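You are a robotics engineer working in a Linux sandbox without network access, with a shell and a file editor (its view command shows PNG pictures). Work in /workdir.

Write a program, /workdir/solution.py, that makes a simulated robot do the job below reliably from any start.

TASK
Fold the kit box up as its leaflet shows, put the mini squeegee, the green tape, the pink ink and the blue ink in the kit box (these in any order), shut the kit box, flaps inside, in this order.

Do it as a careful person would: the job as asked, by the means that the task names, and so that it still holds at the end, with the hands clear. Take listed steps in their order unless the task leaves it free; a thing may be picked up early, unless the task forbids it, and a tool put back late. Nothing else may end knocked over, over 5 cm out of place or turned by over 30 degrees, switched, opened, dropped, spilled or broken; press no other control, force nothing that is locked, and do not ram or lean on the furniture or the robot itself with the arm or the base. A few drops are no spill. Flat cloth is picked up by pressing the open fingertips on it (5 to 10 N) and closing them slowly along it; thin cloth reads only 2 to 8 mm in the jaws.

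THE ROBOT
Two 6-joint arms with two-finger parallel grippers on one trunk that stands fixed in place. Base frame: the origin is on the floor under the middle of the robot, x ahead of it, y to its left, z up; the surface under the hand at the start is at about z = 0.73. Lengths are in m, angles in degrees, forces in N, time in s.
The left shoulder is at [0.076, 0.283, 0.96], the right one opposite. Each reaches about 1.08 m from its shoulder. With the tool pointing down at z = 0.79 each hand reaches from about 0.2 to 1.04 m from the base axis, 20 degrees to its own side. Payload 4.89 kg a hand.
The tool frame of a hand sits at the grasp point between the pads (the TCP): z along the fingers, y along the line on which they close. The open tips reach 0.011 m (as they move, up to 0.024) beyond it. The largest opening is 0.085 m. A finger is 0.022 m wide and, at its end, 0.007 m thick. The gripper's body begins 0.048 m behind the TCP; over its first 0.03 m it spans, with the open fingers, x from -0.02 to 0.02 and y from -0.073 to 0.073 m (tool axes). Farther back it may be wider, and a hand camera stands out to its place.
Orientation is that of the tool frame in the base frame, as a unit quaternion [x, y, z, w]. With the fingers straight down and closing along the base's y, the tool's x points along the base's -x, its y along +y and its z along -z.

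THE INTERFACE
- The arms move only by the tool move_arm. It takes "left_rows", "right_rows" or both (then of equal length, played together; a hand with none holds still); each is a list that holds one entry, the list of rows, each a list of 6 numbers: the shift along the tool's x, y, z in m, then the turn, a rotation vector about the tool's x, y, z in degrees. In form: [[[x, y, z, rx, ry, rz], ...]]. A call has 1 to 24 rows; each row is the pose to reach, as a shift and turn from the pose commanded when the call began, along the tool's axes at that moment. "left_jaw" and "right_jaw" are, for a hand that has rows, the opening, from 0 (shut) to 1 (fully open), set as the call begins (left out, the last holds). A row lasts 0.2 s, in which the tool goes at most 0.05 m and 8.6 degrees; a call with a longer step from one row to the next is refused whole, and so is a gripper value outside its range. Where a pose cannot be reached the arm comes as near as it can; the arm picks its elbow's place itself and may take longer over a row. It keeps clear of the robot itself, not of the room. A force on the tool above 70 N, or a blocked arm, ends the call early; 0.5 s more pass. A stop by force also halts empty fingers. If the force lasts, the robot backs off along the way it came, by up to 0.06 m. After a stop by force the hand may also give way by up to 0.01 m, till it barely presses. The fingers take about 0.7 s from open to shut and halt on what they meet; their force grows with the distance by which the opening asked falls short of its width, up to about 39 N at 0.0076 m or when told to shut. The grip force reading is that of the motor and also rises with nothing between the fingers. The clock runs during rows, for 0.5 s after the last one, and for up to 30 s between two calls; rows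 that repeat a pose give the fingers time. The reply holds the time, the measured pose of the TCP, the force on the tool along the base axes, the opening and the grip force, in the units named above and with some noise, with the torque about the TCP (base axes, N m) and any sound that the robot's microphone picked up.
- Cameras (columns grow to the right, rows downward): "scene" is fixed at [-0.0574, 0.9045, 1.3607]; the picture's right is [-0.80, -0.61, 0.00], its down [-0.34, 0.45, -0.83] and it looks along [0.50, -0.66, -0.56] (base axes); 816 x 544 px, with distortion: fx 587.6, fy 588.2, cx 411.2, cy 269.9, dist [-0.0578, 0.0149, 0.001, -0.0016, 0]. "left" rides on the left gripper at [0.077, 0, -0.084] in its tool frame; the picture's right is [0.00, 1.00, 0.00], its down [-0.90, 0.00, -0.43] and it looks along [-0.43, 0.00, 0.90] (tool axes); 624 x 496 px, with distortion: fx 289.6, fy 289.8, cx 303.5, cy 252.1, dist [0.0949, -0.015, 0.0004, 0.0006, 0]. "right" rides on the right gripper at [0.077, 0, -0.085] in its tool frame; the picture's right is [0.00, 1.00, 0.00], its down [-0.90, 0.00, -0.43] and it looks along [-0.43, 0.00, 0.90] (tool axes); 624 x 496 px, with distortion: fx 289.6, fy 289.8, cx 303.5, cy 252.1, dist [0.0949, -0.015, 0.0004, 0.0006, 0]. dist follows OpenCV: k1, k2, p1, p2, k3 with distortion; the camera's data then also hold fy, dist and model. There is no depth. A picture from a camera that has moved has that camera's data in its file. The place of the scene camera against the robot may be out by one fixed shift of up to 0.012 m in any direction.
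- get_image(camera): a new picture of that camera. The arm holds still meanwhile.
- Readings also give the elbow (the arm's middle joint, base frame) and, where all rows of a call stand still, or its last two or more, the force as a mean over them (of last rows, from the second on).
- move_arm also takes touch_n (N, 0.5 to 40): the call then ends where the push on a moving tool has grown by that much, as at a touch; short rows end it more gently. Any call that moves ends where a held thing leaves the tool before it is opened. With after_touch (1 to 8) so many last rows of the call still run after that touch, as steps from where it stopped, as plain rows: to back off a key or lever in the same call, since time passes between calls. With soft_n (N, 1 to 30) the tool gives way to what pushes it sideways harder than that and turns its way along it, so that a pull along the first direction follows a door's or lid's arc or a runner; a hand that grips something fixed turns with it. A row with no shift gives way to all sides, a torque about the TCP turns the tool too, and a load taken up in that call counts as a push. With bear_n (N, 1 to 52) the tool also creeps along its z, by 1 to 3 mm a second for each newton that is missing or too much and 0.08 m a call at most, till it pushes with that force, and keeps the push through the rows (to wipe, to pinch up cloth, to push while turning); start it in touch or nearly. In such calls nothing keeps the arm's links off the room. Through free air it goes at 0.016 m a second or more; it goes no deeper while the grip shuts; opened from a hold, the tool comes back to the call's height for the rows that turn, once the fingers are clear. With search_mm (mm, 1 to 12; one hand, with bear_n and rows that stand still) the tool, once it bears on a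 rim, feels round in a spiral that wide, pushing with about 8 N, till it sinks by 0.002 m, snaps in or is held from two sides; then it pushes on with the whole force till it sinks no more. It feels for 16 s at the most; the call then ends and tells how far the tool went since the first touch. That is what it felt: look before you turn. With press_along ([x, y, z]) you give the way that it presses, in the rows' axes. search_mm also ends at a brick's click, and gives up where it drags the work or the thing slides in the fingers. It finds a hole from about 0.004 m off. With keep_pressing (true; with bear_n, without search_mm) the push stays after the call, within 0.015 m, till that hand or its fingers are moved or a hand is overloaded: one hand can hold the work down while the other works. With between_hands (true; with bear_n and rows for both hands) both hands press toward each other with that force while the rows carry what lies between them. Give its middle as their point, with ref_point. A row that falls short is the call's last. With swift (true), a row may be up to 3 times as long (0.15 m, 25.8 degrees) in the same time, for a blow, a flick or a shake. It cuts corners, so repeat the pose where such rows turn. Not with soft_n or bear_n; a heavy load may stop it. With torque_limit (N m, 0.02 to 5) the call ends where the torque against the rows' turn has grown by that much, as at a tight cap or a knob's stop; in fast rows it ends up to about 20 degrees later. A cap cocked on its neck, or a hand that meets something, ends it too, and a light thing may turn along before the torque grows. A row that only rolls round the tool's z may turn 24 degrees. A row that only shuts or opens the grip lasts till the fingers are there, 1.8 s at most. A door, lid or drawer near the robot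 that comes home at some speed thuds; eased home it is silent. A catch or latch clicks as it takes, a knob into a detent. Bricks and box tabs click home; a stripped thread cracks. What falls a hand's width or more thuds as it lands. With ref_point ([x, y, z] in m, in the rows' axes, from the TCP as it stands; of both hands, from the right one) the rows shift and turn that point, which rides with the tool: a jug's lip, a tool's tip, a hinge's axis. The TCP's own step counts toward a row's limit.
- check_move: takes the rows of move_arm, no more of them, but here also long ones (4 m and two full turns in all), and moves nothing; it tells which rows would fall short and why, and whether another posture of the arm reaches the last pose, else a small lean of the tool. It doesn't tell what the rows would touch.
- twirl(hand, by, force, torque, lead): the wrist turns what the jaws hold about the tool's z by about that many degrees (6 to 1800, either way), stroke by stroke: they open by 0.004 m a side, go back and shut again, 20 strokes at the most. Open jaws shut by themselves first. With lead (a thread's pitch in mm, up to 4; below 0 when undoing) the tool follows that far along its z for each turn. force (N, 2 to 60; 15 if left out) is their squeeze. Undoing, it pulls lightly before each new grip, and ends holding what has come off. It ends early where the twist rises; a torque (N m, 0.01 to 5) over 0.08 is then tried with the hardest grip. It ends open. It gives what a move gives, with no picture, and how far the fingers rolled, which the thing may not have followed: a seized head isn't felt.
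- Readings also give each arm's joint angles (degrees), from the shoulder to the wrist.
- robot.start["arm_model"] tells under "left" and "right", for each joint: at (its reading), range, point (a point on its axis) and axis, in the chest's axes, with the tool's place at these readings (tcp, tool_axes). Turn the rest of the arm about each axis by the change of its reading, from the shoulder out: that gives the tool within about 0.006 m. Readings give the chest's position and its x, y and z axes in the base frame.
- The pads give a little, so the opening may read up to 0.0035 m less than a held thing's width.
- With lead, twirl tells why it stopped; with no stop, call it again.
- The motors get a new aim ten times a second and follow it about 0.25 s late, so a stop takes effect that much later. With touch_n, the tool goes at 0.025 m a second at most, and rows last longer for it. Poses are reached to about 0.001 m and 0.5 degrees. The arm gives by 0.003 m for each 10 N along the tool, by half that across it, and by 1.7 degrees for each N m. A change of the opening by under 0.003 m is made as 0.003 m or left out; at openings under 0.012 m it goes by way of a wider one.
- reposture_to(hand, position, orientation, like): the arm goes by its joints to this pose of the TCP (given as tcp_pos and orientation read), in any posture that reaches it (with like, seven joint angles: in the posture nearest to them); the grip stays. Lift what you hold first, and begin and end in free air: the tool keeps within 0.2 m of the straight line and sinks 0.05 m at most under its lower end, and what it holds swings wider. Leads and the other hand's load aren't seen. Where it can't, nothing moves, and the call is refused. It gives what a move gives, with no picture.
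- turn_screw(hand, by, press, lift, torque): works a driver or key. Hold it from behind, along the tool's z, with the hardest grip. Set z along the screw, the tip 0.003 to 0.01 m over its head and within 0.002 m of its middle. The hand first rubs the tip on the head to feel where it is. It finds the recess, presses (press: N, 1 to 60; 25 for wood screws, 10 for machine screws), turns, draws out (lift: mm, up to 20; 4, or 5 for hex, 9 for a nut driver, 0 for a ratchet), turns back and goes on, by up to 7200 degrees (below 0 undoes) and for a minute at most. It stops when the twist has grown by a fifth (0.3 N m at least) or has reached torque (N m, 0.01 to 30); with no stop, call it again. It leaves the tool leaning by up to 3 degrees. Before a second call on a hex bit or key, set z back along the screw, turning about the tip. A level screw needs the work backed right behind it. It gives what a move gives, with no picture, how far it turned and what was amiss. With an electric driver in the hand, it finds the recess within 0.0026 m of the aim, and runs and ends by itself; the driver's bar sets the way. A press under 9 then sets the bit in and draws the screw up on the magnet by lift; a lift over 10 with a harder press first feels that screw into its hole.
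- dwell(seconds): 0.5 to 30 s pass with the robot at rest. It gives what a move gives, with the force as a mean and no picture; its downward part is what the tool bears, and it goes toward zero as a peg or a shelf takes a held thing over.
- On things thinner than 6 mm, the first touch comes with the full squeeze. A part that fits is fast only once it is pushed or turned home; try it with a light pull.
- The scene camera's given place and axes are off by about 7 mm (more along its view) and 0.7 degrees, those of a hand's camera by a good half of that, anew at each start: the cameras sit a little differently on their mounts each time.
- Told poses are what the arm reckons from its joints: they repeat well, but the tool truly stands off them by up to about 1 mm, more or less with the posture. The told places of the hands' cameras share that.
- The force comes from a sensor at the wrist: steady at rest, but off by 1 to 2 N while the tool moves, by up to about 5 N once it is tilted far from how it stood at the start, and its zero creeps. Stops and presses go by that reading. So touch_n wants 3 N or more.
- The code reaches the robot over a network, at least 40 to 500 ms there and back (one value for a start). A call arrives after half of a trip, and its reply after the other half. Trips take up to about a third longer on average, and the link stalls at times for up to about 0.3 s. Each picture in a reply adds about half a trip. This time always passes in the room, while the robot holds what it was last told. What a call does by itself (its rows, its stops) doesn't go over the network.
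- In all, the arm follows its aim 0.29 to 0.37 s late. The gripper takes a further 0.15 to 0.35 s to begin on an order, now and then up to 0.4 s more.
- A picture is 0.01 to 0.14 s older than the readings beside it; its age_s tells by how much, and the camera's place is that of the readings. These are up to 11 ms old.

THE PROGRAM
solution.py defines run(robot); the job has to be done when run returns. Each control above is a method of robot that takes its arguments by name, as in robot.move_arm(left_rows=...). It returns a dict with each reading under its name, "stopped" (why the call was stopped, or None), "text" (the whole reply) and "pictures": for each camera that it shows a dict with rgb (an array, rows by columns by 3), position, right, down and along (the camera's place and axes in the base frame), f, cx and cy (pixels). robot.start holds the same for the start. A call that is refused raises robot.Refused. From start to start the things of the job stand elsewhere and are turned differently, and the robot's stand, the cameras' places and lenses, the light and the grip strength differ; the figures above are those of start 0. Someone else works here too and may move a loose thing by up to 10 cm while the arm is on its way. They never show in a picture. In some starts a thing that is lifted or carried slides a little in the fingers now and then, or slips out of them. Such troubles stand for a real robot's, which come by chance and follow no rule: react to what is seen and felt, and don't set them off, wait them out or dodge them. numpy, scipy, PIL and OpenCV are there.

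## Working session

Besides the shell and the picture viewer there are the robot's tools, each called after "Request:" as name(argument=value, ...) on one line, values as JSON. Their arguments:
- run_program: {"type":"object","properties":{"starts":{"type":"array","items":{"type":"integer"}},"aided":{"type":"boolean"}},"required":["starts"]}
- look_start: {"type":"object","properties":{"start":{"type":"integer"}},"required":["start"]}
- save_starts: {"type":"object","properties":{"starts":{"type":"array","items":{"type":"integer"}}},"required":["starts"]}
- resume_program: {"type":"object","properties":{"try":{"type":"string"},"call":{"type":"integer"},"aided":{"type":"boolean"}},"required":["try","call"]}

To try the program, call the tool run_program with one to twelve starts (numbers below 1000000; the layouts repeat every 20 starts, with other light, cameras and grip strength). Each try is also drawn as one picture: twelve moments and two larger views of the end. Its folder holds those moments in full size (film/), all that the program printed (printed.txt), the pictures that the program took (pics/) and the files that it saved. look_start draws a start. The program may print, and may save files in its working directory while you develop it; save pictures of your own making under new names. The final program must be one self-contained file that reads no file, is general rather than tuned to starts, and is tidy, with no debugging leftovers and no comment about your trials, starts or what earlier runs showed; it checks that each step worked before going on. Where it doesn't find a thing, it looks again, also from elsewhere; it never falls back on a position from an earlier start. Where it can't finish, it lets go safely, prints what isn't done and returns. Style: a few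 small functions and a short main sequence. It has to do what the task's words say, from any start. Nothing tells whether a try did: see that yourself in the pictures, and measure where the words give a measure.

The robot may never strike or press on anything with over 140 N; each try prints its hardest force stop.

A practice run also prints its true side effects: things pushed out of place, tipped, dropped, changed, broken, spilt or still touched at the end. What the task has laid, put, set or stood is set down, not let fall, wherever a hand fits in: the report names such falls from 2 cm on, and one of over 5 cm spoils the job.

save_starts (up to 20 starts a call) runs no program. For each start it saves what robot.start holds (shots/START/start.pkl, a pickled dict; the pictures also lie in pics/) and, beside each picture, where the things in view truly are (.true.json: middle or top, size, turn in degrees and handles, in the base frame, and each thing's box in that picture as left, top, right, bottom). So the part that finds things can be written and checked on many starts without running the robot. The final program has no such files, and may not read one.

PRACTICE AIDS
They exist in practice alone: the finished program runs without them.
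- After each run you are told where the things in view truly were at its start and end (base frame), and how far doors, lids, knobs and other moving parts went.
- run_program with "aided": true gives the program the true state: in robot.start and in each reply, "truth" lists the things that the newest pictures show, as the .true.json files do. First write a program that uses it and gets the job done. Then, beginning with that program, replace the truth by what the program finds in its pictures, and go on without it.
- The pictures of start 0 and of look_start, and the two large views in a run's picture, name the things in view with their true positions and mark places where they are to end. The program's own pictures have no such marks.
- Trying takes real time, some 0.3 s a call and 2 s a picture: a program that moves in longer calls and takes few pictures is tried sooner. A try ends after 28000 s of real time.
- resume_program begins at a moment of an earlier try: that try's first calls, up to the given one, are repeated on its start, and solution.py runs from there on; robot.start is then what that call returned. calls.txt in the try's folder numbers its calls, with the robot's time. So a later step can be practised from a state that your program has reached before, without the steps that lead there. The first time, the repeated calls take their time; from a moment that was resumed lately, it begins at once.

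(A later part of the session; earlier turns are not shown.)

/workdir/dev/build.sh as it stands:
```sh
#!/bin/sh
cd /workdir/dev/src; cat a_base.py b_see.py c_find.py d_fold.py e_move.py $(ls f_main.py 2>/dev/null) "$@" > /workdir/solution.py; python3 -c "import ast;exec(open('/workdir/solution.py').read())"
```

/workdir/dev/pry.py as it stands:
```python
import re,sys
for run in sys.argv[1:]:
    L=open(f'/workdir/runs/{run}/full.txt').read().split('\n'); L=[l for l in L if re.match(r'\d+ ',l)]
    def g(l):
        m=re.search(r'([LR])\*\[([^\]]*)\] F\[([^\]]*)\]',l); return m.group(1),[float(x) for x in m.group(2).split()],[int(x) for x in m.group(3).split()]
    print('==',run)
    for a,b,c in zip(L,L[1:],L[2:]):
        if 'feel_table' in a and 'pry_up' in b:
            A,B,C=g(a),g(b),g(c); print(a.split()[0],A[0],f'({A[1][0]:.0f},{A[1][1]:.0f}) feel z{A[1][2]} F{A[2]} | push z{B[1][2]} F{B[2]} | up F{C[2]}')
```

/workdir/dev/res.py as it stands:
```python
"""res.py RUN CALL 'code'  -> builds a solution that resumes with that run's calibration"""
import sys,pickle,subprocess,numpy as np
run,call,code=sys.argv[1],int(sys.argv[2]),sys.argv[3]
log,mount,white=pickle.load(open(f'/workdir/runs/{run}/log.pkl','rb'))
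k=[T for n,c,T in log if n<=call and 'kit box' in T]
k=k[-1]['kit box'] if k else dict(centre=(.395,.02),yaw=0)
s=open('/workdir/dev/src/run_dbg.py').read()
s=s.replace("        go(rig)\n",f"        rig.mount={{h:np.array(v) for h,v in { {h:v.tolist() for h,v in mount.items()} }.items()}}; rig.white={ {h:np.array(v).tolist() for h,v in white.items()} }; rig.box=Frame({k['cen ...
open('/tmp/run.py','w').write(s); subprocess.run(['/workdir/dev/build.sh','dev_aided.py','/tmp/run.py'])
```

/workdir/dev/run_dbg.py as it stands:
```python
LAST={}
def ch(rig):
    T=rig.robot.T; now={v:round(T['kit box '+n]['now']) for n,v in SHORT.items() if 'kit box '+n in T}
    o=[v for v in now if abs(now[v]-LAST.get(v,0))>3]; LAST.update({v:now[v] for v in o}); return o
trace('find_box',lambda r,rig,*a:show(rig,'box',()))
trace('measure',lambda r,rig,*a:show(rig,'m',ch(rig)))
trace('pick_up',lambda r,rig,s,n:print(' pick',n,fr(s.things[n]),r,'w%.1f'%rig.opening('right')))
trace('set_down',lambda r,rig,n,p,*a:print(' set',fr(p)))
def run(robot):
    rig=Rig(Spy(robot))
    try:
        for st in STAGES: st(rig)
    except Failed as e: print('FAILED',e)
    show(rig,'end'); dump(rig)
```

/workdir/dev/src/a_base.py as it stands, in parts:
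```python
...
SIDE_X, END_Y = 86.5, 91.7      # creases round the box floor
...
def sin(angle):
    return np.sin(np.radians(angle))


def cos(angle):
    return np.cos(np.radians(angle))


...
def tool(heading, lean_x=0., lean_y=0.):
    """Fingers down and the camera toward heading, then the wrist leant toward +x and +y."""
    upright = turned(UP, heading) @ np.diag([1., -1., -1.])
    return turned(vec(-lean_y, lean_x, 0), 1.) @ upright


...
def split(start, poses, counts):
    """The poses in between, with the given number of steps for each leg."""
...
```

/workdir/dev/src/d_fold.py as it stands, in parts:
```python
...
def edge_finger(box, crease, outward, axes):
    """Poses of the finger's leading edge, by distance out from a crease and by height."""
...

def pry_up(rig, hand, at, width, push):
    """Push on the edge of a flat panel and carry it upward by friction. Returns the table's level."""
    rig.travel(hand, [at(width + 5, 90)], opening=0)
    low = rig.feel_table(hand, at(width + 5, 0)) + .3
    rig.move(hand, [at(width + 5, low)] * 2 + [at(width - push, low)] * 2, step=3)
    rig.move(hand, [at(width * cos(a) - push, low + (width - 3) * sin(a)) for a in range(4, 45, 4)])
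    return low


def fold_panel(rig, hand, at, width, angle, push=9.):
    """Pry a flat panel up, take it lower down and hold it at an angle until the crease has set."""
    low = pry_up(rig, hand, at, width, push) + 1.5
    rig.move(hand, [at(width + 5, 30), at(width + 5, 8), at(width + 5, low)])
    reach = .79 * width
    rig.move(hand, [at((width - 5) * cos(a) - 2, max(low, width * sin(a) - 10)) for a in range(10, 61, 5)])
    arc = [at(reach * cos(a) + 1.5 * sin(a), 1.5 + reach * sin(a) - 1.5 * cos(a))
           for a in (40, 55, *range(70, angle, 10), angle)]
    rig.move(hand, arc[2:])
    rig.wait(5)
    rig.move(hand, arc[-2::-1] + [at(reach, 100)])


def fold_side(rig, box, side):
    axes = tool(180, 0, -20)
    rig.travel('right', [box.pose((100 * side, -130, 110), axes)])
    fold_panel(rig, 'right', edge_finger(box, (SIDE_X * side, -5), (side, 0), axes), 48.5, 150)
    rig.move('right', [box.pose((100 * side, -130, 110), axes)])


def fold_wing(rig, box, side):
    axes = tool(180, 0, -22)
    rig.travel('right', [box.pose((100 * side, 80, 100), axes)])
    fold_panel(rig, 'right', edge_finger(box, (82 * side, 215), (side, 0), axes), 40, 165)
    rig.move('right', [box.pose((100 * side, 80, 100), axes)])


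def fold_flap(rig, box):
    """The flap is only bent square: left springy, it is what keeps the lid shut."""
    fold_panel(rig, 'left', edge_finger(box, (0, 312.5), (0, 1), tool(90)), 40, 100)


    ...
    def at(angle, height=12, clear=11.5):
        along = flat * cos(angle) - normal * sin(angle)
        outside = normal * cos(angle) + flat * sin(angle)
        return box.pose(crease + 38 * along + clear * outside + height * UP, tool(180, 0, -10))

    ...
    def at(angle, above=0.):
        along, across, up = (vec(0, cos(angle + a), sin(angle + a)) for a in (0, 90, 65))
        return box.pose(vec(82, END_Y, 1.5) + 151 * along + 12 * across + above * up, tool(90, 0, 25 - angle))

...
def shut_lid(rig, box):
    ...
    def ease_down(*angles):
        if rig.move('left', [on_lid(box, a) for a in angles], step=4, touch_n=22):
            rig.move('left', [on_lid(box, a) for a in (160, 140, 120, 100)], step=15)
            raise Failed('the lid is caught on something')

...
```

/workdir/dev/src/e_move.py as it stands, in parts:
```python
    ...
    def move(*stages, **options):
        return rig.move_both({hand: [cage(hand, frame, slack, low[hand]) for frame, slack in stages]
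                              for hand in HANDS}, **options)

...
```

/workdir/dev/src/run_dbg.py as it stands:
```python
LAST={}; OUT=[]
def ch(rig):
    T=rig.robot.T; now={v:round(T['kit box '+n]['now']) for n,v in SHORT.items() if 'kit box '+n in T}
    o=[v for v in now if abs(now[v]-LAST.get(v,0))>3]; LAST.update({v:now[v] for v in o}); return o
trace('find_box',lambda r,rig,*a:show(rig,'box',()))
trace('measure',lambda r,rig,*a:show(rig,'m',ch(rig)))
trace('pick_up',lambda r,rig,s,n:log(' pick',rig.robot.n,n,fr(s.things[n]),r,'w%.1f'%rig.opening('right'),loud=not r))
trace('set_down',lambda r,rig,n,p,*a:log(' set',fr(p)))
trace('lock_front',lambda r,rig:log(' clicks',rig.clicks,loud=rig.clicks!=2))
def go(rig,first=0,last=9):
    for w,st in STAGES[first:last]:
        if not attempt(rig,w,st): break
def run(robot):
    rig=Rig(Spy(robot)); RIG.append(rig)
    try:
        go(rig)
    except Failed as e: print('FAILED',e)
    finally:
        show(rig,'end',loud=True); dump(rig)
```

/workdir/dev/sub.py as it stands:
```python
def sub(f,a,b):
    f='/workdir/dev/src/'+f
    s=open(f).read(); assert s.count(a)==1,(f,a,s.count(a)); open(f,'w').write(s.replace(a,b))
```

Request:
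run_program(starts=[59,44,46,51,52,53], aided=true)

```text
start 59: the program ran to its end; ended at 835 s after 395 calls; force stops 0; side effects: none; picture: runs/072_start59/film.png
truly, at the start (base frame, m): kit box middle [0.475, 0.211, 0.731], turned 13.0 degrees; mini squeegee middle [0.707, -0.094, 0.739], turned 98.0 degrees; kit box inside top [0.474, 0.212, 0.733], turned 13.0 degrees; green tape middle [0.616, -0.021, 0.739], turned -35.0 degrees; pink ink middle [0.531, -0.034, 0.744], turned -153.0 degrees; blue ink middle [0.423, -0.24, 0.744], turned -170.0 degrees; box leaflet middle [0.759, 0.294, 0.863], turned -86.0 degrees; kit box right back ear middle [0.557, 0.348, 0.731], turned to 0.0 degrees (shut 90.0, open 0.0); kit box right lid wing middle [0.522, 0.457, 0.731], turned to 0.0 degrees (shut 90.0, open 0.0); kit box right side middle [0.583, 0.236, 0.731], turned to 0.0 degrees (shut 90.0, open 0.0); letter i block middle [0.605, -0.35, 0.742], turned -110.0 degrees; kit box back wall middle [0.449, 0.324, 0.731], turned to -0.0 degrees (shut 90.0, open 0.0); kit box lid middle [0.424, 0.431, 0.731], turned to 0.0 degrees (shut 90.0, open 0.0); letter p block middle [0.495, -0.355, 0.742], turned -78.0 degrees; kit box lid flap middle [0.401, 0.535, 0.731], turned to 0.0 degrees (shut 90.0, open 0.0); kit box right front ear middle [0.609, 0.121, 0.731], turned to -0.0 degrees (shut 90.0, open 0.0)
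truly, at the end (base frame, m): kit box middle [0.398, 0.026, 0.731], turned 0.0 degrees; kit box inside top [0.398, 0.028, 0.733], turned 0.0 degrees; green tape middle [0.376, 0.073, 0.742], turned -7.0 degrees; pink ink middle [0.438, 0.072, 0.747], turned -80.0 degrees; blue ink middle [0.358, 0.0, 0.747], turned -140.0 degrees; kit box lid middle [0.398, 0.033, 0.778], turned to 93.8 degrees (shut 90.0, open 0.0); kit box wall top middle [0.397, -0.062, 0.78], turned to 85.6 degrees (shut 90.0, open 0.0); kit box left lid wing middle [0.317, 0.031, 0.759], turned to 93.8 degrees (shut 90.0, open 0.0); kit box back wall middle [0.399, 0.119, 0.756], turned to 87.5 degrees (shut 90.0, open 0.0); kit box left side middle [0.312, 0.027, 0.756], turned to 91.2 degrees (shut 90.0, open 0.0); kit box right lid wing middle [0.48, 0.03, 0.759], turned to 90.3 degrees (shut 90.0, open 0.0); kit box left back ear middle [0.34, 0.115, 0.755], turned to 89.6 degrees (shut 90.0, open 0.0); kit box right side middle [0.484, 0.025, 0.756], turned to 91.2 degrees (shut 90.0, open 0.0); kit box lid flap middle [0.398, -0.054, 0.756], turned to 85.7 degrees (shut 90.0, open 0.0); kit box right back ear middle [0.458, 0.114, 0.755], turned to 90.2 degrees (shut 90.0, open 0.0); kit box inner wall middle [0.397, -0.059, 0.756], turned to 93.7 degrees (shut 90.0, open 0.0)
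truly, parts that move: kit box right back ear turns from 90 (shut) to 0 (open) degrees: 0 at the start, -15.8 to 166.1 on the way, 90.2 at the end; kit box right lid wing turns from 90 (shut) to 0 (open) degrees: 0 at the start, 0 to 159.7 on the way, 90.3 at the end; kit box right side turns from 90 (shut) to 0 (open) degrees: 0 at the start, 0 to 141.8 on the way, 91.2 at the end; kit box back wall turns from 90 (shut) to 0 (open) degrees: -0 at the start, -1.7 to 87.5 on the way, 87.5 at the end; kit box lid turns from 90 (shut) to 0 (open) degrees: 0 at the start, -1.4 to 93.8 on the way, 93.8 at the end; kit box lid flap turns from 90 (shut) to 0 (open) degrees: 0 at the start, 0 to 102 on the way, 85.7 at the end; kit box right front ear turns from 90 (shut) to 0 (open) degrees: -0 at the start, -15.9 to 158.5 on the way, 89.6 at the end; kit box left lid wing turns from 90 (shut) to 0 (open) degrees: 0 at the start, 0 to 160.4 on the way, 93.8 at the end
 pick 338 mini squeegee (708,-95,97) False w66.4
#395 end F2 [398,25,-0.4] err(0.4,-0.9) LS91 RS91 LFE90 RFE90 LBE90 RBE90 FW89 WT86 IW94 BW88 LID94 LW94 RW90 FL86

start 44: the program ran to its end; ended at 908 s after 429 calls; force stops 0; side effects: none; picture: runs/072_start44/film.png
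truly, at the start (base frame, m): kit box middle [0.348, 0.256, 0.731], turned -15.0 degrees; mini squeegee middle [0.532, -0.14, 0.739], turned 151.0 degrees; kit box inside top [0.348, 0.257, 0.733], turned -15.0 degrees; green tape middle [0.368, -0.152, 0.739], turned -158.0 degrees; pink ink middle [0.325, -0.046, 0.744], turned -28.0 degrees; blue ink middle [0.443, -0.026, 0.744], turned 99.0 degrees; box leaflet middle [0.673, 0.261, 0.863], turned -93.0 degrees; kit box right back ear middle [0.483, 0.339, 0.731], turned to 0.0 degrees (shut 90.0, open 0.0); kit box right side middle [0.455, 0.228, 0.731], turned to 0.0 degrees (shut 90.0, open 0.0); letter i block middle [0.505, -0.3, 0.742], turned -110.0 degrees; kit box right lid wing middle [0.503, 0.452, 0.731], turned to 0.0 degrees (shut 90.0, open 0.0); kit box right front ear middle [0.425, 0.114, 0.731], turned to -0.0 degrees (shut 90.0, open 0.0); letter p block middle [0.395, -0.305, 0.742], turned -78.0 degrees; kit box back wall middle [0.377, 0.368, 0.731], turned to -0.0 degrees (shut 90.0, open 0.0); kit box lid middle [0.405, 0.474, 0.731], turned to 0.0 degrees (shut 90.0, open 0.0); kit box front wall middle [0.318, 0.143, 0.731], turned to -0.0 degrees (shut 90.0, open 0.0)
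truly, at the end (base frame, m): kit box middle [0.398, 0.026, 0.731], turned 0.0 degrees; mini squeegee middle [0.423, 0.003, 0.742], turned -90.0 degrees; kit box inside top [0.398, 0.028, 0.733], turned 0.0 degrees; green tape middle [0.373, 0.074, 0.742], turned -132.0 degrees; pink ink middle [0.438, 0.074, 0.747], turned 2.0 degrees; blue ink middle [0.358, 0.001, 0.747], turned 100.0 degrees; kit box lid middle [0.398, 0.033, 0.777], turned to 94.1 degrees (shut 90.0, open 0.0); kit box wall top middle [0.398, -0.062, 0.78], turned to 85.8 degrees (shut 90.0, open 0.0); kit box left lid wing middle [0.317, 0.031, 0.758], turned to 93.3 degrees (shut 90.0, open 0.0); kit box back wall middle [0.398, 0.119, 0.756], turned to 87.5 degrees (shut 90.0, open 0.0); kit box left side middle [0.312, 0.026, 0.756], turned to 91.2 degrees (shut 90.0, open 0.0); kit box right lid wing middle [0.48, 0.031, 0.758], turned to 90.1 degrees (shut 90.0, open 0.0); kit box left back ear middle [0.339, 0.114, 0.755], turned to 90.2 degrees (shut 90.0, open 0.0); kit box right side middle [0.484, 0.027, 0.756], turned to 90.1 degrees (shut 90.0, open 0.0); kit box right back ear middle [0.457, 0.115, 0.755], turned to 90.1 degrees (shut 90.0, open 0.0); kit box lid flap middle [0.398, -0.054, 0.755], turned to 85.1 degrees (shut 90.0, open 0.0)
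truly, parts that move: kit box right back ear turns from 90 (shut) to 0 (open) degrees: 0 at the start, -17.5 to 163.4 on the way, 90.1 at the end; kit box right side turns from 90 (shut) to 0 (open) degrees: 0 at the start, 0 to 142.5 on the way, 90.1 at the end; kit box right lid wing turns from 90 (shut) to 0 (open) degrees: 0 at the start, 0 to 159.7 on the way, 90.1 at the end; kit box right front ear turns from 90 (shut) to 0 (open) degrees: -0 at the start, -17.6 to 155.4 on the way, 89.6 at the end; kit box back wall turns from 90 (shut) to 0 (open) degrees: -0 at the start, -1.9 to 87.5 on the way, 87.5 at the end; kit box lid turns from 90 (shut) to 0 (open) degrees: 0 at the start, -1.3 to 94.1 on the way, 94.1 at the end; kit box front wall turns from 90 (shut) to 0 (open) degrees: -0 at the start, -0.1 to 91.2 on the way, 89.4 at the end; kit box lid flap turns from 90 (shut) to 0 (open) degrees: 0 at the start, -0.1 to 105.5 on the way, 85.1 at the end
 pick 342 green tape (368,-154,0) False w68.0
#429 end F1 [398,25,0.1] err(-0.1,-0.9) LS91 RS90 LFE90 RFE90 LBE90 RBE90 FW89 WT86 IW94 BW88 LID94 LW93 RW90 FL85

start 46: the program ran to its end; ended at 825 s after 407 calls; force stops 0; side effects: none; picture: runs/072_start46/film.png
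truly, at the start (base frame, m): kit box middle [0.483, 0.152, 0.731], turned -12.0 degrees; mini squeegee middle [0.351, -0.18, 0.739], turned 89.0 degrees; kit box inside top [0.483, 0.153, 0.733], turned -12.0 degrees; green tape middle [0.308, -0.063, 0.739], turned -10.0 degrees; pink ink middle [0.57, -0.193, 0.744], turned -43.0 degrees; blue ink middle [0.384, -0.081, 0.744], turned -11.0 degrees; kit box right side middle [0.591, 0.129, 0.731], turned to 0.0 degrees (shut 90.0, open 0.0); letter i block middle [0.555, -0.35, 0.742], turned -110.0 degrees; kit box right front ear middle [0.567, 0.014, 0.731], turned to -0.0 degrees (shut 90.0, open 0.0); kit box front wall middle [0.459, 0.038, 0.731], turned to -0.0 degrees (shut 90.0, open 0.0); kit box right back ear middle [0.615, 0.242, 0.731], turned to 0.0 degrees (shut 90.0, open 0.0); box leaflet middle [0.806, 0.105, 0.863], turned -93.0 degrees; kit box back wall middle [0.507, 0.265, 0.731], turned to -0.0 degrees (shut 90.0, open 0.0); kit box wall top middle [0.453, 0.012, 0.731], turned to -0.0 degrees (shut 90.0, open 0.0); kit box inner wall middle [0.448, -0.015, 0.731], turned to 0.0 degrees (shut 90.0, open 0.0); kit box left side middle [0.375, 0.174, 0.731], turned to 0.0 degrees (shut 90.0, open 0.0)
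truly, at the end (base frame, m): kit box middle [0.399, 0.026, 0.731], turned -1.0 degrees; mini squeegee middle [0.423, 0.002, 0.742], turned 89.0 degrees; kit box inside top [0.399, 0.027, 0.733], turned -1.0 degrees; green tape middle [0.377, 0.073, 0.742], turned 36.0 degrees; pink ink middle [0.44, 0.071, 0.747], turned 31.0 degrees; kit box lid middle [0.399, 0.033, 0.777], turned to 94.3 degrees (shut 90.0, open 0.0); kit box wall top middle [0.398, -0.063, 0.78], turned to 85.3 degrees (shut 90.0, open 0.0); kit box left lid wing middle [0.318, 0.031, 0.758], turned to 93.5 degrees (shut 90.0, open 0.0); kit box back wall middle [0.4, 0.118, 0.756], turned to 87.5 degrees (shut 90.0, open 0.0); kit box left side middle [0.313, 0.027, 0.756], turned to 91.1 degrees (shut 90.0, open 0.0); kit box right lid wing middle [0.481, 0.029, 0.758], turned to 89.9 degrees (shut 90.0, open 0.0); kit box left back ear middle [0.341, 0.115, 0.755], turned to 89.6 degrees (shut 90.0, open 0.0); kit box right side middle [0.485, 0.025, 0.756], turned to 91.2 degrees (shut 90.0, open 0.0); kit box right back ear middle [0.459, 0.113, 0.755], turned to 90.2 degrees (shut 90.0, open 0.0); kit box inner wall middle [0.398, -0.059, 0.756], turned to 94.7 degrees (shut 90.0, open 0.0); kit box lid flap middle [0.398, -0.055, 0.754], turned to 84.4 degrees (shut 90.0, open 0.0)
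truly, parts that move: kit box right side turns from 90 (shut) to 0 (open) degrees: 0 at the start, 0 to 141 on the way, 91.2 at the end; kit box right front ear turns from 90 (shut) to 0 (open) degrees: -0 at the start, -13.5 to 158.4 on the way, 89.6 at the end; kit box front wall turns from 90 (shut) to 0 (open) degrees: -0 at the start, -0.1 to 91.4 on the way, 89.5 at the end; kit box right back ear turns from 90 (shut) to 0 (open) degrees: 0 at the start, -13.5 to 165.2 on the way, 90.2 at the end; kit box back wall turns from 90 (shut) to 0 (open) degrees: -0 at the start, -2 to 87.5 on the way, 87.5 at the end; kit box wall top turns from 90 (shut) to 0 (open) degrees: -0 at the start, -0 to 91.5 on the way, 85.3 at the end; kit box inner wall turns from 90 (shut) to 0 (open) degrees: 0 at the start, 0 to 150 on the way, 94.7 at the end; kit box left side turns from 90 (shut) to 0 (open) degrees: 0 at the start, 0 to 141.9 on the way, 91.1 at the end
Could not shut the box: the lid is caught on something
#407 end F2 [399,25,-0.7] err(-0.1,-0.6) LS91 RS91 LFE90 RFE90 LBE90 RBE90 FW90 WT85 IW95 BW88 LID94 LW94 RW90 FL84

start 51: the program ran to its end; ended at 840 s after 399 calls; force stops 0; side effects: none; picture: runs/072_start51/film.png
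truly, at the start (base frame, m): kit box middle [0.406, 0.263, 0.731], turned 4.0 degrees; mini squeegee middle [0.719, -0.035, 0.739], turned 51.0 degrees; kit box inside top [0.406, 0.264, 0.733], turned 4.0 degrees; green tape middle [0.631, -0.198, 0.739], turned -104.0 degrees; pink ink middle [0.58, 0.028, 0.744], turned 151.0 degrees; blue ink middle [0.483, -0.091, 0.744], turned 44.0 degrees; box leaflet middle [0.764, 0.336, 0.863], turned -93.0 degrees; letter i block middle [0.605, -0.3, 0.742], turned -110.0 degrees; letter p block middle [0.495, -0.305, 0.742], turned -78.0 degrees; leaf block middle [0.395, -0.41, 0.742], turned -10.0 degrees; kit box right back ear middle [0.509, 0.385, 0.731], turned to 0.0 degrees (shut 90.0, open 0.0); kit box right side middle [0.516, 0.27, 0.731], turned to 0.0 degrees (shut 90.0, open 0.0); kit box right lid wing middle [0.492, 0.498, 0.731], turned to 0.0 degrees (shut 90.0, open 0.0); kit box right front ear middle [0.524, 0.153, 0.731], turned to -0.0 degrees (shut 90.0, open 0.0); kit box back wall middle [0.399, 0.378, 0.731], turned to -0.0 degrees (shut 90.0, open 0.0); letter n block middle [0.39, -0.53, 0.742], turned -82.0 degrees
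truly, at the end (base frame, m): kit box middle [0.399, 0.029, 0.731], turned 0.0 degrees; kit box inside top [0.399, 0.03, 0.733], turned 0.0 degrees; green tape middle [0.376, 0.076, 0.742], turned -74.0 degrees; pink ink middle [0.44, 0.076, 0.747], turned -86.0 degrees; blue ink middle [0.359, 0.003, 0.747], turned 74.0 degrees; kit box lid middle [0.399, 0.036, 0.777], turned to 94.3 degrees (shut 90.0, open 0.0); kit box wall top middle [0.398, -0.06, 0.78], turned to 86.1 degrees (shut 90.0, open 0.0); kit box left lid wing middle [0.318, 0.034, 0.758], turned to 92.7 degrees (shut 90.0, open 0.0); kit box back wall middle [0.399, 0.121, 0.756], turned to 87.5 degrees (shut 90.0, open 0.0); kit box left side middle [0.313, 0.029, 0.756], turned to 90.7 degrees (shut 90.0, open 0.0); kit box right lid wing middle [0.481, 0.033, 0.758], turned to 89.8 degrees (shut 90.0, open 0.0); kit box left back ear middle [0.34, 0.117, 0.755], turned to 89.5 degrees (shut 90.0, open 0.0); kit box right back ear middle [0.459, 0.117, 0.756], turned to 89.4 degrees (shut 90.0, open 0.0); kit box right side middle [0.485, 0.028, 0.756], turned to 89.7 degrees (shut 90.0, open 0.0); kit box inner wall middle [0.398, -0.056, 0.756], turned to 93.3 degrees (shut 90.0, open 0.0); kit box lid flap middle [0.398, -0.052, 0.754], turned to 85.0 degrees (shut 90.0, open 0.0)
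truly, parts that move: kit box right back ear turns from 90 (shut) to 0 (open) degrees: 0 at the start, -13.7 to 163.2 on the way, 89.4 at the end; kit box right side turns from 90 (shut) to 0 (open) degrees: 0 at the start, 0 to 141.1 on the way, 89.7 at the end; kit box right lid wing turns from 90 (shut) to 0 (open) degrees: 0 at the start, 0 to 159.2 on the way, 89.8 at the end; kit box right front ear turns from 90 (shut) to 0 (open) degrees: -0 at the start, -13.7 to 158.6 on the way, 89.6 at the end; kit box back wall turns from 90 (shut) to 0 (open) degrees: -0 at the start, -1.9 to 87.5 on the way, 87.5 at the end; kit box lid turns from 90 (shut) to 0 (open) degrees: 0 at the start, -1.4 to 94.4 on the way, 94.3 at the end; kit box lid flap turns from 90 (shut) to 0 (open) degrees: 0 at the start, 0 to 104.8 on the way, 85 at the end; kit box left lid wing turns from 90 (shut) to 0 (open) degrees: 0 at the start, 0 to 159.4 on the way, 92.7 at the end
#399 end F2 [399,28,-0.5] err(0.4,-0.7) LS91 RS90 LFE90 RFE90 LBE90 RBE89 FW89 WT86 IW93 BW88 LID94 LW93 RW90 FL85

start 52: the program ran to its end; ended at 831 s after 414 calls; force stops 0; side effects: none; picture: runs/072_start52/film.png
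truly, at the start (base frame, m): kit box middle [0.472, 0.274, 0.731], turned 29.0 degrees; mini squeegee middle [0.529, -0.238, 0.739], turned 167.0 degrees; kit box inside top [0.471, 0.275, 0.733], turned 29.0 degrees; green tape middle [0.531, -0.022, 0.739], turned -57.0 degrees; pink ink middle [0.659, -0.07, 0.744], turned -13.0 degrees; blue ink middle [0.375, 0.007, 0.744], turned -104.0 degrees; kit box right side middle [0.569, 0.327, 0.731], turned to 0.0 degrees (shut 90.0, open 0.0); kit box front wall middle [0.528, 0.173, 0.731], turned to -0.0 degrees (shut 90.0, open 0.0); box leaflet middle [0.75, 0.256, 0.863], turned -79.0 degrees; kit box back wall middle [0.416, 0.375, 0.731], turned to -0.0 degrees (shut 90.0, open 0.0); kit box right front ear middle [0.626, 0.225, 0.731], turned to -0.0 degrees (shut 90.0, open 0.0); kit box right back ear middle [0.513, 0.428, 0.731], turned to 0.0 degrees (shut 90.0, open 0.0); kit box wall top middle [0.541, 0.149, 0.731], turned to -0.0 degrees (shut 90.0, open 0.0); letter i block middle [0.555, -0.35, 0.742], turned -110.0 degrees; kit box left side middle [0.375, 0.22, 0.731], turned to 0.0 degrees (shut 90.0, open 0.0); kit box inner wall middle [0.554, 0.125, 0.731], turned to 0.0 degrees (shut 90.0, open 0.0)
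truly, at the end (base frame, m): kit box middle [0.398, 0.026, 0.731], turned 0.0 degrees; mini squeegee middle [0.422, 0.001, 0.742], turned -90.0 degrees; kit box inside top [0.398, 0.028, 0.733], turned 0.0 degrees; green tape middle [0.375, 0.075, 0.742], turned -58.0 degrees; pink ink middle [0.437, 0.072, 0.747], turned 62.0 degrees; blue ink middle [0.358, 0.0, 0.747], turned -80.0 degrees; kit box lid middle [0.398, 0.033, 0.777], turned to 94.0 degrees (shut 90.0, open 0.0); kit box wall top middle [0.397, -0.062, 0.78], turned to 84.5 degrees (shut 90.0, open 0.0); kit box left lid wing middle [0.317, 0.031, 0.758], turned to 93.2 degrees (shut 90.0, open 0.0); kit box back wall middle [0.399, 0.119, 0.756], turned to 87.5 degrees (shut 90.0, open 0.0); kit box left side middle [0.312, 0.027, 0.756], turned to 91.2 degrees (shut 90.0, open 0.0); kit box right lid wing middle [0.48, 0.03, 0.758], turned to 89.9 degrees (shut 90.0, open 0.0); kit box left back ear middle [0.34, 0.114, 0.755], turned to 90.5 degrees (shut 90.0, open 0.0); kit box right side middle [0.484, 0.026, 0.756], turned to 91.2 degrees (shut 90.0, open 0.0); kit box right back ear middle [0.457, 0.114, 0.755], turned to 90.5 degrees (shut 90.0, open 0.0); kit box lid flap middle [0.397, -0.054, 0.755], turned to 85.2 degrees (shut 90.0, open 0.0)
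truly, parts that move: kit box right side turns from 90 (shut) to 0 (open) degrees: 0 at the start, 0 to 140.7 on the way, 91.2 at the end; kit box front wall turns from 90 (shut) to 0 (open) degrees: -0 at the start, -0.1 to 91 on the way, 89.5 at the end; kit box back wall turns from 90 (shut) to 0 (open) degrees: -0 at the start, -1.8 to 87.5 on the way, 87.5 at the end; kit box right front ear turns from 90 (shut) to 0 (open) degrees: -0 at the start, -12.8 to 158.5 on the way, 89.6 at the end; kit box right back ear turns from 90 (shut) to 0 (open) degrees: 0 at the start, -12.8 to 164.9 on the way, 90.5 at the end; kit box wall top turns from 90 (shut) to 0 (open) degrees: -0 at the start, -0.1 to 90.6 on the way, 84.5 at the end; kit box left side turns from 90 (shut) to 0 (open) degrees: 0 at the start, 0 to 141.8 on the way, 91.2 at the end; kit box inner wall turns from 90 (shut) to 0 (open) degrees: 0 at the start, 0 to 147 on the way, 95.1 at the end
 pick 45 blue ink (375,6,90) False w66.0
#414 end F2 [398,25,-0.4] err(0.0,-1.0) LS91 RS91 LFE90 RFE90 LBE90 RBE90 FW90 WT84 IW95 BW88 LID94 LW93 RW90 FL85

start 53: the program ran to its end; ended at 912 s after 411 calls; force stops 0; side effects: none; picture: runs/072_start53/film.png
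truly, at the start (base frame, m): kit box middle [0.484, 0.168, 0.731], turned -21.0 degrees; mini squeegee middle [0.635, -0.025, 0.739], turned -119.0 degrees; kit box inside top [0.485, 0.169, 0.733], turned -21.0 degrees; green tape middle [0.619, -0.141, 0.739], turned 136.0 degrees; pink ink middle [0.472, -0.114, 0.744], turned -140.0 degrees; blue ink middle [0.359, -0.112, 0.744], turned -71.0 degrees; letter i block middle [0.605, -0.35, 0.742], turned -110.0 degrees; kit box right back ear middle [0.629, 0.235, 0.731], turned to 0.0 degrees (shut 90.0, open 0.0); kit box right side middle [0.588, 0.127, 0.731], turned to 0.0 degrees (shut 90.0, open 0.0); box leaflet middle [0.836, 0.17, 0.863], turned -97.0 degrees; kit box back wall middle [0.527, 0.276, 0.731], turned to -0.0 degrees (shut 90.0, open 0.0); letter p block middle [0.495, -0.355, 0.742], turned -78.0 degrees; kit box right lid wing middle [0.662, 0.345, 0.731], turned to 0.0 degrees (shut 90.0, open 0.0); kit box lid middle [0.567, 0.378, 0.731], turned to 0.0 degrees (shut 90.0, open 0.0); kit box right front ear middle [0.545, 0.018, 0.731], turned to -0.0 degrees (shut 90.0, open 0.0); kit box front wall middle [0.442, 0.06, 0.731], turned to -0.0 degrees (shut 90.0, open 0.0)
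truly, at the end (base frame, m): kit box middle [0.396, 0.031, 0.731], turned -1.0 degrees; mini squeegee middle [0.42, 0.007, 0.742], turned -91.0 degrees; kit box inside top [0.396, 0.033, 0.733], turned -1.0 degrees; green tape middle [0.373, 0.079, 0.742], turned 164.0 degrees; pink ink middle [0.437, 0.078, 0.747], turned -116.0 degrees; kit box lid middle [0.396, 0.038, 0.776], turned to 94.6 degrees (shut 90.0, open 0.0); kit box wall top middle [0.395, -0.057, 0.78], turned to 86.6 degrees (shut 90.0, open 0.0); kit box left lid wing middle [0.315, 0.037, 0.757], turned to 92.9 degrees (shut 90.0, open 0.0); kit box back wall middle [0.398, 0.124, 0.756], turned to 87.5 degrees (shut 90.0, open 0.0); kit box left side middle [0.31, 0.033, 0.756], turned to 89.7 degrees (shut 90.0, open 0.0); kit box left back ear middle [0.338, 0.121, 0.756], turned to 89.4 degrees (shut 90.0, open 0.0); kit box right lid wing middle [0.478, 0.034, 0.757], turned to 90.1 degrees (shut 90.0, open 0.0); kit box right back ear middle [0.457, 0.119, 0.756], turned to 89.4 degrees (shut 90.0, open 0.0); kit box right side middle [0.483, 0.03, 0.756], turned to 89.6 degrees (shut 90.0, open 0.0); kit box inner wall middle [0.395, -0.053, 0.756], turned to 93.0 degrees (shut 90.0, open 0.0); kit box lid flap middle [0.395, -0.049, 0.753], turned to 84.6 degrees (shut 90.0, open 0.0)
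truly, parts that move: kit box right back ear turns from 90 (shut) to 0 (open) degrees: 0 at the start, -11.6 to 162.8 on the way, 89.4 at the end; kit box right side turns from 90 (shut) to 0 (open) degrees: 0 at the start, 0 to 140.1 on the way, 89.6 at the end; kit box back wall turns from 90 (shut) to 0 (open) degrees: -0 at the start, -1.8 to 87.5 on the way, 87.5 at the end; kit box right lid wing turns from 90 (shut) to 0 (open) degrees: 0 at the start, 0 to 156.9 on the way, 90.1 at the end; kit box lid turns from 90 (shut) to 0 (open) degrees: 0 at the start, -1.4 to 94.7 on the way, 94.6 at the end; kit box right front ear turns from 90 (shut) to 0 (open) degrees: -0 at the start, -11.6 to 158.4 on the way, 89.6 at the end; kit box front wall turns from 90 (shut) to 0 (open) degrees: -0 at the start, -0.1 to 91.1 on the way, 89.4 at the end; kit box left lid wing turns from 90 (shut) to 0 (open) degrees: 0 at the start, 0 to 159.7 on the way, 92.9 at the end
 pick 29 pink ink (473,-115,90) False w66.0
#411 end F1 [397,31,-1.1] err(1.0,0.1) LS90 RS90 LFE90 RFE90 LBE89 RBE89 FW89 WT87 IW93 BW88 LID95 LW93 RW90 FL85
```

```bash
cd /workdir/runs; grep -B3 -A4 -E "set_down.*left the tool" 069*/full.txt 072*/full.txt | cut -c1-170 | head -24; echo; grep -E "ease_down|shut_lid|press R| m F" 072_start46/full.txt | tail -19 | cut -c1-150; for s in 59 44 46 51 52 53; do echo -n "$s: pries "; grep -c "pry_up.*" 072_start$s/full.txt; done; ls /workdir/*.png /workdir/dev/*.png /tmp/*.png 2>/dev/null
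```

```text
069_start34/full.txt-429 grip R*[110.8 -187.1 1.3] F[1 0 0] w50
069_start34/full.txt- pick 429 mini squeegee (507,-160,90) True w50.2
069_start34/full.txt-   ! 430 ['stopped in row 7 (right hand): the held thing left the tool; the commanded pose is now the measured one']
069_start34/full.txt:430 set_down R*[ 57.6 -119.3 63.6] F[1 0 0] w41 STOP row 7 (right hand): the held thing left the tool;
069_start34/full.txt-431 grip R*[ 57.6 -119.1 63.6] F[1 0 1] w58
069_start34/full.txt-432 rise R*[ 57.5 -119.3 130.2] F[0 0 0] w58
069_start34/full.txt-433 set_down R*[ 57.6 -119.2 130.2] F[0 0 0] w58
069_start34/full.txt- set (422,2,270)

#349 m F2 [398,23,-0.8] err(0.0,0.5) 
#364 m F4 [398,23,-0.8] err(-0.1,0.3) 
#368 m F1 [398,23,-0.9] err(-0.2,0.5) 
371 press R*[-0.2 -87.6 53.2] F[-3 -2 18] w0
373 shut_lid L*[ 0.5 79.4 195.2] F[0 0 0] w0 R[ 0.4 -88.3 51.9] F[-1 -3 24] w0
374 shut_lid L*[-0.2 -5.8 97.4] F[2 2 1] w0 R[ 0.5 -88.5 51.7] F[-1 -4 23] w0
377 ease_down L*[ 0.4 -14.8 67.9] F[0 6 8] w0 R[ 0.8 -88. 50.8] F[-2 -8 26] w0
379 ease_down L*[-0. -16. 60.5] F[1 2 -1] w0 R[ 1. -88.4 51.1] F[1 -5 22] w0 STOP row 5 (left hand): the force on the tool changed 
380 ease_down L*[ 0. 82.8 167.8] F[0 0 0] w0 R[ 1. -88.2 51.1] F[-1 -5 24] w0
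#386 m F22 [399,25,-0.7] err(0.5,0.2) RBE91 BW88 LID94 FL85
389 press R*[ 0.4 -87.5 53.5] F[-2 -2 18] w0
391 shut_lid L*[ 1.3 79.6 195.9] F[0 0 0] w0 R[ 1.1 -87.8 52.2] F[-2 -4 24] w0
392 shut_lid L*[1.6 -6.2 97.9] F[1 1 -1] w0 R[ 1.2 -87.7 52.2] F[-2 -4 24] w0
393 press R*[ 1.2 -87.6 51.6] F[-3 -5 28] w0
394 press R*[ 1.3 -87.6 50.9] F[-3 -7 26] w0
395 ease_down L*[ 2.1 -15.9 65.6] F[0 2 0] w0 R[ 1.4 -87.4 50.9] F[-2 -6 27] w0
396 press R*[ 1.1 -88. 51.9] F[-2 -2 23] w0
397 ease_down L*[ 2.5 -17.9 51.8] F[1 1 1] w0 R[ 1.2 -88. 51.9] F[-2 -3 26] w0
#404 m F3 [399,25,-0.7] err(-0.1,-0.6) 
59: pries 24
44: pries 21
46: pries 21
51: pries 24
52: pries 21
53: pries 27
/tmp/layouts.png
/tmp/m0.png
/tmp/m1.png
/tmp/o0.png
/tmp/o1.png
/tmp/o2.png
/tmp/v.png
```

```bash
cd /workdir/dev; sed -i 's/step=4, touch_n=22/step=4, touch_n=35/' src/d_fold.py; python3 pry.py 072_start59 072_start51 072_start53; for s in 59 51 53; do grep " m F" ../runs/072_start$s/log.txt | sed -E 's/\[.*err//' | head -16| tr '\n' ';' | cut -c1-800; echo; done; ls ../runs/002_start1/pics ../runs/003_start0/pics | head -40 | tr '\n' ' '
```

```text
== 072_start59
62 R (151,-5) feel z1.7 F[1, 0, 6] | push z3.9 F[20, 4, 1] | up F[12, 3, 6]
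76 R (-151,-5) feel z-0.2 F[0, 0, 1] | push z1.1 F[-19, 0, 3] | up F[-16, -2, 8]
101 R (1,-209) feel z0.5 F[-1, -1, 7] | push z0.8 F[-3, -14, 2] | up F[-1, -14, 9]
109 R (0,-164) feel z0.4 F[-1, -1, 8] | push z0.6 F[-1, -17, 6] | up F[-2, -12, 8]
201 R (139,216) feel z2.1 F[0, 0, 6] | push z5.1 F[18, 2, 1] | up F[0, 0, 0]
215 R (137,216) feel z2.0 F[0, 1, 6] | push z5.5 F[21, 3, 1] | up F[11, 1, 6]
229 R (-137,215) feel z-1.3 F[0, 1, 1] | push z0.7 F[-18, 0, 2] | up F[-16, -2, 9]
254 L (0,369) feel z0.3 F[-4, 2, 8] | push z1.2 F[0, 26, 0] | up F[-4, 18, 14]
== 072_start51
78 R (151,-5) feel z1.3 F[-1, -1, 6] | push z4.1 F[18, 1, 0] | up F[-1, 0, 0]
92 R (-151,-5) feel z-1.2 F[-1, -1, 0] | push z0.3 F[-20, -1, 1] | up F[-17, -4, 7]
117 R (0,-209) feel z-0.2 F[-2, -1, 8] | push z0.1 F[-2, -16, 5] | up F[-4, -16, 11]
125 R (0,-164) feel z0.0 F[-3, -1, 5] | push z0.6 F[0, -17, 3] | up F[-3, -13, 10]
217 R (138,215) feel z1.5 F[-3, -3, 5] | push z4.2 F[17, 2, 0] | up F[-2, -1, -1]
231 R (138,215) feel z1.4 F[-1, -2, 2] | push z4.2 F[20, 0, 0] | up F[10, 0, 6]
245 R (-138,216) feel z-0.8 F[-2, -1, 0] | push z1.1 F[-20, -1, 2] | up F[-18, -3, 8]
270 L (-0,368) feel z0.3 F[1, -3, 8] | push z1.2 F[0, 28, 0] | up F[-1, 16, 13]
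== 072_start53
75 R (152,-6) feel z0.5 F[0, 0, 4] | push z2.2 F[16, 1, 0] | up F[0, 0, 0]
89 R (-150,-4) feel z-0.7 F[0, 0, 1] | push z0.8 F[-18, 0, 2] | up F[0, 0, 1]
114 R (0,-210) feel z-0.3 F[-1, 0, 5] | push z-0.1 F[-1, -14, 3] | up F[-3, -14, 10]
122 R (0,-164) feel z-0.5 F[-3, -1, 6] | push z-0.2 F[0, -20, 4] | up F[-2, -14, 10]
215 R (138,214) feel z0.7 F[0, 0, 3] | push z4.1 F[18, 2, 1] | up F[0, 0, 0]
229 R (138,215) feel z0.5 F[-2, 0, 3] | push z3.6 F[18, 1, 1] | up F[0, 0, 0]
243 R (139,216) feel z0.7 F[0, 1, 4] | push z3.5 F[17, 1, 0] | up F[0, 0, 1]
257 R (-137,215) feel z-0.9 F[0, 0, 1] | push z0.9 F[-19, 0, 2] | up F[-16, -3, 9]
282 L (-0,368) feel z0.1 F[-3, -3, 9] | push z1.0 F[-1, 28, 2] | up F[1, 5, 3]
#58 m F2 (0.1,0.1) ;#72 m F20 (0.1,0.2) RS82 RFE-4 RBE-4;#86 m F19 (0.2,-0.3) LS82;#92 m F1 (0.4,-0.4) LS77 LFE91;#98 m F1 (0.3,-0.3) RS78 RFE92;#118 m F18 (0.2,0.1) FW50 IW83;#159 m F56 (0.3,0.4) LS89 RS89 FW89 WT90 IW89;#185 m F2 (0.4,-0.9) ;#191 m F1 (1.5,-0.6) LBE95;#197 m F1 (0.6,-0.4) RBE96;#211 m F18 (0.5,-0.3) ;#225 m F21 (-0.3,-1.1) RW94;#239 m F18 (0.5,-0.2) LW94;#244 m F1 (0.1,-0.4) ;#266 m F26 (0.5,-1.2) FL56;#282 m F4 (-0.2,-0.6) WT86 IW93 RW90;

#74 m F2 (0.5,-0.4) ;#88 m F18 (0.1,-0.2) RS82;#102 m F20 (0.3,-0.0) LS82;#108 m F1 (0.2,-0.3) LS77 LFE91;#114 m F2 (0.4,-0.4) RS77 RFE92;#134 m F20 (-0.1,-0.1) FW51 IW84;#175 m F59 (-0.1,0.2) LS90 RS90 FW89 WT90 IW89;#201 m F2 (0.4,-0.6) ;#207 m F1 (1.2,-1.1) LBE94;#213 m F2 (0.7,-0.3) RBE95;#227 m F17 (0.5,-0.4) ;#241 m F20 (0.8,-0.6) RW93;#255 m F20 (0.9,-0.9) LW93;#260 m F1 (0.7,-0.5) ;#282 m F28 (1.0,-0.2) FL56;#298 m F2 (0.2,0.1) ;

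#71 m F1 (1.0,-0.1) ;#85 m F17 (1.0,0.1) RS82;#99 m F18 (1.0,-0.5) LS82;#105 m F1 (1.3,-1.1) LS77 LFE91;#111 m F1 (0.9,-0.6) RS77 RFE92;#131 m F20 (0.1,-0.4) FW51 IW81;#173 m F59 (1.0,-0.4) LS90 RS90 FW89 WT91 IW88;#199 m F2 (1.4,-1.3) ;#205 m F1 (1.9,-1.2) LBE94;#211 m F2 (1.6,-0.9) RBE95;#225 m F18 (1.8,-0.9) ;#239 m F18 (1.7,-0.8) ;#253 m F17 (1.8,-0.4) RW92;#267 m F19 (1.8,-1.2) LW94;#272 m F2 (0.4,-0.6) ;#294 m F28 (0.8,-0.6) FL56;

../runs/002_start1/pics: 000_left.json 000_left.png 000_right.json 000_right.png 000_scene.json 000_scene.png 002_left.json 002_left.png 004_left.json 004_left.png 007_left.json 007_left.png 009_left.json 009_left.png 011_left.json 011_left.png 014_left.json 014_left.png 016_left.json 016_left.png 019_left.json 019_left.png 021_left.json 021_left.png 024_left.json 024_left.png 026_left.json 026_left.png 028_left.json 028_left.png  ../runs/003_start0/pics: 000_left.json 000_left.png 000_right.json 000_right.png 000_scene.json 000_scene.png 005_left.json 
```

```bash
cd /workdir/dev; grep -E "^21[1-6] " ../runs/072_start53/full.txt | cut -c1-110; python3 res.py 072_start53 213 '
rig.box=Frame(*(rig.box.origin[:2]+(1.6,-.9)),rig.box.yaw)
at=edge_finger(rig.box,(82,215),(1,0),tool(180,0,-22)); W=40
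def trial(dip,push,top,fine):
    low=rig.feel_table("right",at(W+5,0))+.3
    rig.move("right",[at(W+5,low)]*2+[at(W,low)]+[at(W-push,low-dip)]*2,step=3); o=[]
    def n(): p=rig.box.to_local(rig.spot("right")); o.append(f"({p[0]-93:.1f},{p[2]:.1f}|{rig.force(chr(114)+chr(105)+chr(103)+chr(104)+chr(116))[0]:.0f},{rig.force(HANDS[1])[2]:.0f})")
    n()
    for a in range(4,top+1,4):
        rig.move("right",[at(W*cos(a)-push,low-dip+(W-3)*sin(a))]); n()
    print(dip,push,*o); rig.move("right",[at(W+5,40)]); peek(rig,"right",["RW"])
trial(0,9,24,1); trial(2.5,9,44,1)'
```

```text
212 fold_wing L[ 0.5 224.1 5.8] F[-4 -6 44] w45 R*[100.5 79.9 100.3] F[0 0 1] w85
213 pry_up L[ 0.6 224.1 5.8] F[-4 -5 44] w45 R*[137.5 215.6 91.1] F[0 0 0] w0
214 feel_table L[ 0.6 224.1 5.7] F[-4 -4 44] w45 R*[137.8 214.7 7. ] F[0 0 1] w0
215 feel_table L[ 0.6 224.1 5.7] F[-4 -4 44] w45 R*[137.7 214.5 0.7] F[0 0 3] w0
216 pry_up L[ 0.5 224.2 5.7] F[-4 -4 44] w45 R*[131.5 214.2 4.1] F[18 2 1] w0
```

Request:
resume_program(try="072_start53", call=213, aided=true)

```text
start 53: the program ran to its end; ended at 505 s after 27 calls; force stops 0; side effects: kit lid is still touched; picture: runs/073_start53/film.png
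truly, at the start (base frame, m): kit box middle [0.484, 0.168, 0.731], turned -21.0 degrees; mini squeegee middle [0.635, -0.025, 0.739], turned -119.0 degrees; kit box inside top [0.485, 0.169, 0.733], turned -21.0 degrees; green tape middle [0.619, -0.141, 0.739], turned 136.0 degrees; pink ink middle [0.472, -0.114, 0.744], turned -140.0 degrees; blue ink middle [0.359, -0.112, 0.744], turned -71.0 degrees; letter i block middle [0.605, -0.35, 0.742], turned -110.0 degrees; kit box right back ear middle [0.629, 0.235, 0.731], turned to 0.0 degrees (shut 90.0, open 0.0); kit box right side middle [0.588, 0.127, 0.731], turned to 0.0 degrees (shut 90.0, open 0.0); box leaflet middle [0.836, 0.17, 0.863], turned -97.0 degrees; kit box back wall middle [0.527, 0.276, 0.731], turned to -0.0 degrees (shut 90.0, open 0.0); letter p block middle [0.495, -0.355, 0.742], turned -78.0 degrees; kit box right lid wing middle [0.662, 0.345, 0.731], turned to 0.0 degrees (shut 90.0, open 0.0); kit box lid middle [0.567, 0.378, 0.731], turned to 0.0 degrees (shut 90.0, open 0.0); kit box right front ear middle [0.545, 0.018, 0.731], turned to -0.0 degrees (shut 90.0, open 0.0); kit box front wall middle [0.442, 0.06, 0.731], turned to -0.0 degrees (shut 90.0, open 0.0)
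truly, at the end (base frame, m): kit box middle [0.393, 0.022, 0.732], turned 0.0 degrees; mini squeegee middle [0.635, -0.025, 0.739], turned -119.0 degrees; green tape middle [0.619, -0.141, 0.739], turned 136.0 degrees; pink ink middle [0.427, -0.152, 0.744], turned -144.0 degrees; blue ink middle [0.356, -0.226, 0.744], turned -71.0 degrees; kit box lid middle [0.393, 0.248, 0.731], turned to 0.1 degrees (shut 90.0, open 0.0); kit box right lid wing middle [0.493, 0.251, 0.738], turned to 19.4 degrees (shut 90.0, open 0.0); kit box lid flap middle [0.393, 0.354, 0.731], turned to 0.2 degrees (shut 90.0, open 0.0); kit box left lid wing middle [0.292, 0.252, 0.732], turned to 0.4 degrees (shut 90.0, open 0.0); kit box back wall middle [0.393, 0.138, 0.731], turned to -0.1 degrees (shut 90.0, open 0.0); kit box right back ear middle [0.452, 0.108, 0.756], turned to 94.7 degrees (shut 90.0, open 0.0); kit box left back ear middle [0.333, 0.108, 0.755], turned to 93.9 degrees (shut 90.0, open 0.0); kit box right side middle [0.479, 0.022, 0.756], turned to 89.8 degrees (shut 90.0, open 0.0); kit box left side middle [0.306, 0.022, 0.756], turned to 90.1 degrees (shut 90.0, open 0.0); box leaflet middle [0.836, 0.17, 0.863], turned -97.0 degrees; kit box right front ear middle [0.45, -0.067, 0.756], turned to 89.6 degrees (shut 90.0, open 0.0)
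truly, parts that move: kit box right back ear turns from 90 (shut) to 0 (open) degrees: 0 at the start, -11.6 to 162.8 on the way, 94.7 at the end; kit box right side turns from 90 (shut) to 0 (open) degrees: 0 at the start, 0 to 140.1 on the way, 89.8 at the end; kit box back wall turns from 90 (shut) to 0 (open) degrees: -0 at the start, -1.8 to 0.3 on the way, -0.1 at the end; kit box right lid wing turns from 90 (shut) to 0 (open) degrees: 0 at the start, 0 to 46.9 on the way, 19.4 at the end; kit box lid turns from 90 (shut) to 0 (open) degrees: 0 at the start, -0.1 to 0.3 on the way, 0.1 at the end; kit box right front ear turns from 90 (shut) to 0 (open) degrees: -0 at the start, -11.6 to 158.4 on the way, 89.6 at the end; kit box front wall turns from 90 (shut) to 0 (open) degrees: -0 at the start, -0.1 to 91.1 on the way, 89.4 at the end; kit box left lid wing turns from 90 (shut) to 0 (open) degrees: 0 at the start, 0 to 0.4 on the way, 0.4 at the end
0 9 (38.9,4.1|18,1) (38.2,6.2|18,0) (31.0,6.9|-0,1) (29.6,9.4|-0,1) (29.4,12.0|-0,1) (28.9,14.4|0,1) (27.1,16.9|0,0)
   [138.  215.1  41.7] [-0.7 -0.1  0.4] RW1 [393.  22.]
2.5 9 (38.8,1.7|19,2) (38.7,4.0|19,0) (38.3,5.8|18,0) (37.9,8.0|19,-0) (37.2,10.9|19,-0) (36.3,13.7|19,1) (34.8,17.3|18,3) (33.6,19.7|16,3) (31.8,22.8|16,4) (29.8,25.5|16,6) (28.1,27.8|14,7) (25.8,29.7|14,7)
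   [137.5 215.5  42. ] [-0.2  0.2  0.7] RW19 [393.  22.]
#240 end F19 [395,21,0.0] err(1.6,-0.9) LS90 RS90 RFE90 LBE94 RBE95 IW91 RW19
```

```bash
cd /workdir/dev; python3 - <<'EOF'
from sub import sub
sub('d_fold.py','''def pry_up(rig, hand, at, width, push):
    """Push on the edge of a flat panel and carry it upward by friction. Returns the table's level."""
''','''def pry_up(rig, hand, at, width, push, dip=0.):
    """Push on the edge of a flat panel and carry it upward by friction. Returns the table's level.

    An arm that pushes toward the trunk gives way upward; the dip makes up for that.
    """
''')
sub('d_fold.py','''[at(width + 5, low)] * 2 + [at(width - push, low)] * 2, step=3)
    rig.move(hand, [at(width * cos(a) - push, low + (width - 3) * sin(a)) for a in range(4, 45, 4)])''','''[at(width + 5, low)] * 2 + [at(width, low), at(width - push, low - dip)], step=3)
    rig.move(hand, [at(width * cos(a) - push, low - dip + (width - 3) * sin(a)) for a in range(0, 45, 4)])''')
sub('d_fold.py',"angle, push=9.):","angle, push=9., dip=0.):")
sub('d_fold.py',"pry_up(rig, hand, at, width, push) + 1.5","pry_up(rig, hand, at, width, push, dip) + 1.5")
sub('d_fold.py',"    fold_panel(rig, 'right', edge_finger(box, (SIDE_X * side, -5), (side, 0), axes), 48.5, 150)","    at = edge_finger(box, (SIDE_X * side, -5), (side, 0), axes)\n    fold_panel(rig, 'right', at, 48.5, 150, dip=2.5 * (side > 0))")
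sub('d_fold.py',"    fold_panel(rig, 'right', edge_finger(box, (82 * side, 215), (side, 0), axes), 40, 165)","    at = edge_finger(box, (82 * side, 215), (side, 0), axes)\n    fold_panel(rig, 'right', at, 40, 165, dip=2.5 * (side > 0))")
sub('d_fold.py',"    fold_panel(rig, 'left', edge_finger(box, (0, 312.5), (0, 1), tool(90)), 40, 100)","    fold_panel(rig, 'left', edge_finger(box, (0, 312.5), (0, 1), tool(90)), 40, 100, dip=.8)")
import cv2,glob
fs=sorted(glob.glob('/workdir/runs/002_start1/pics/0*_left.png'))
ims=[cv2.resize(cv2.imread(f),None,fx=.4,fy=.4,interpolation=cv2.INTER_AREA) for f in fs[:12]]
for im,f in zip(ims,fs): cv2.putText(im,f.split('/')[-1][:3],(4,16),0,.6,(0,255,255),2)
cv2.imwrite('/tmp/v.png',cv2.vconcat([cv2.hconcat(ims[:6]),cv2.hconcat(ims[6:12])]))
EOF
```

```text
(no output)
```

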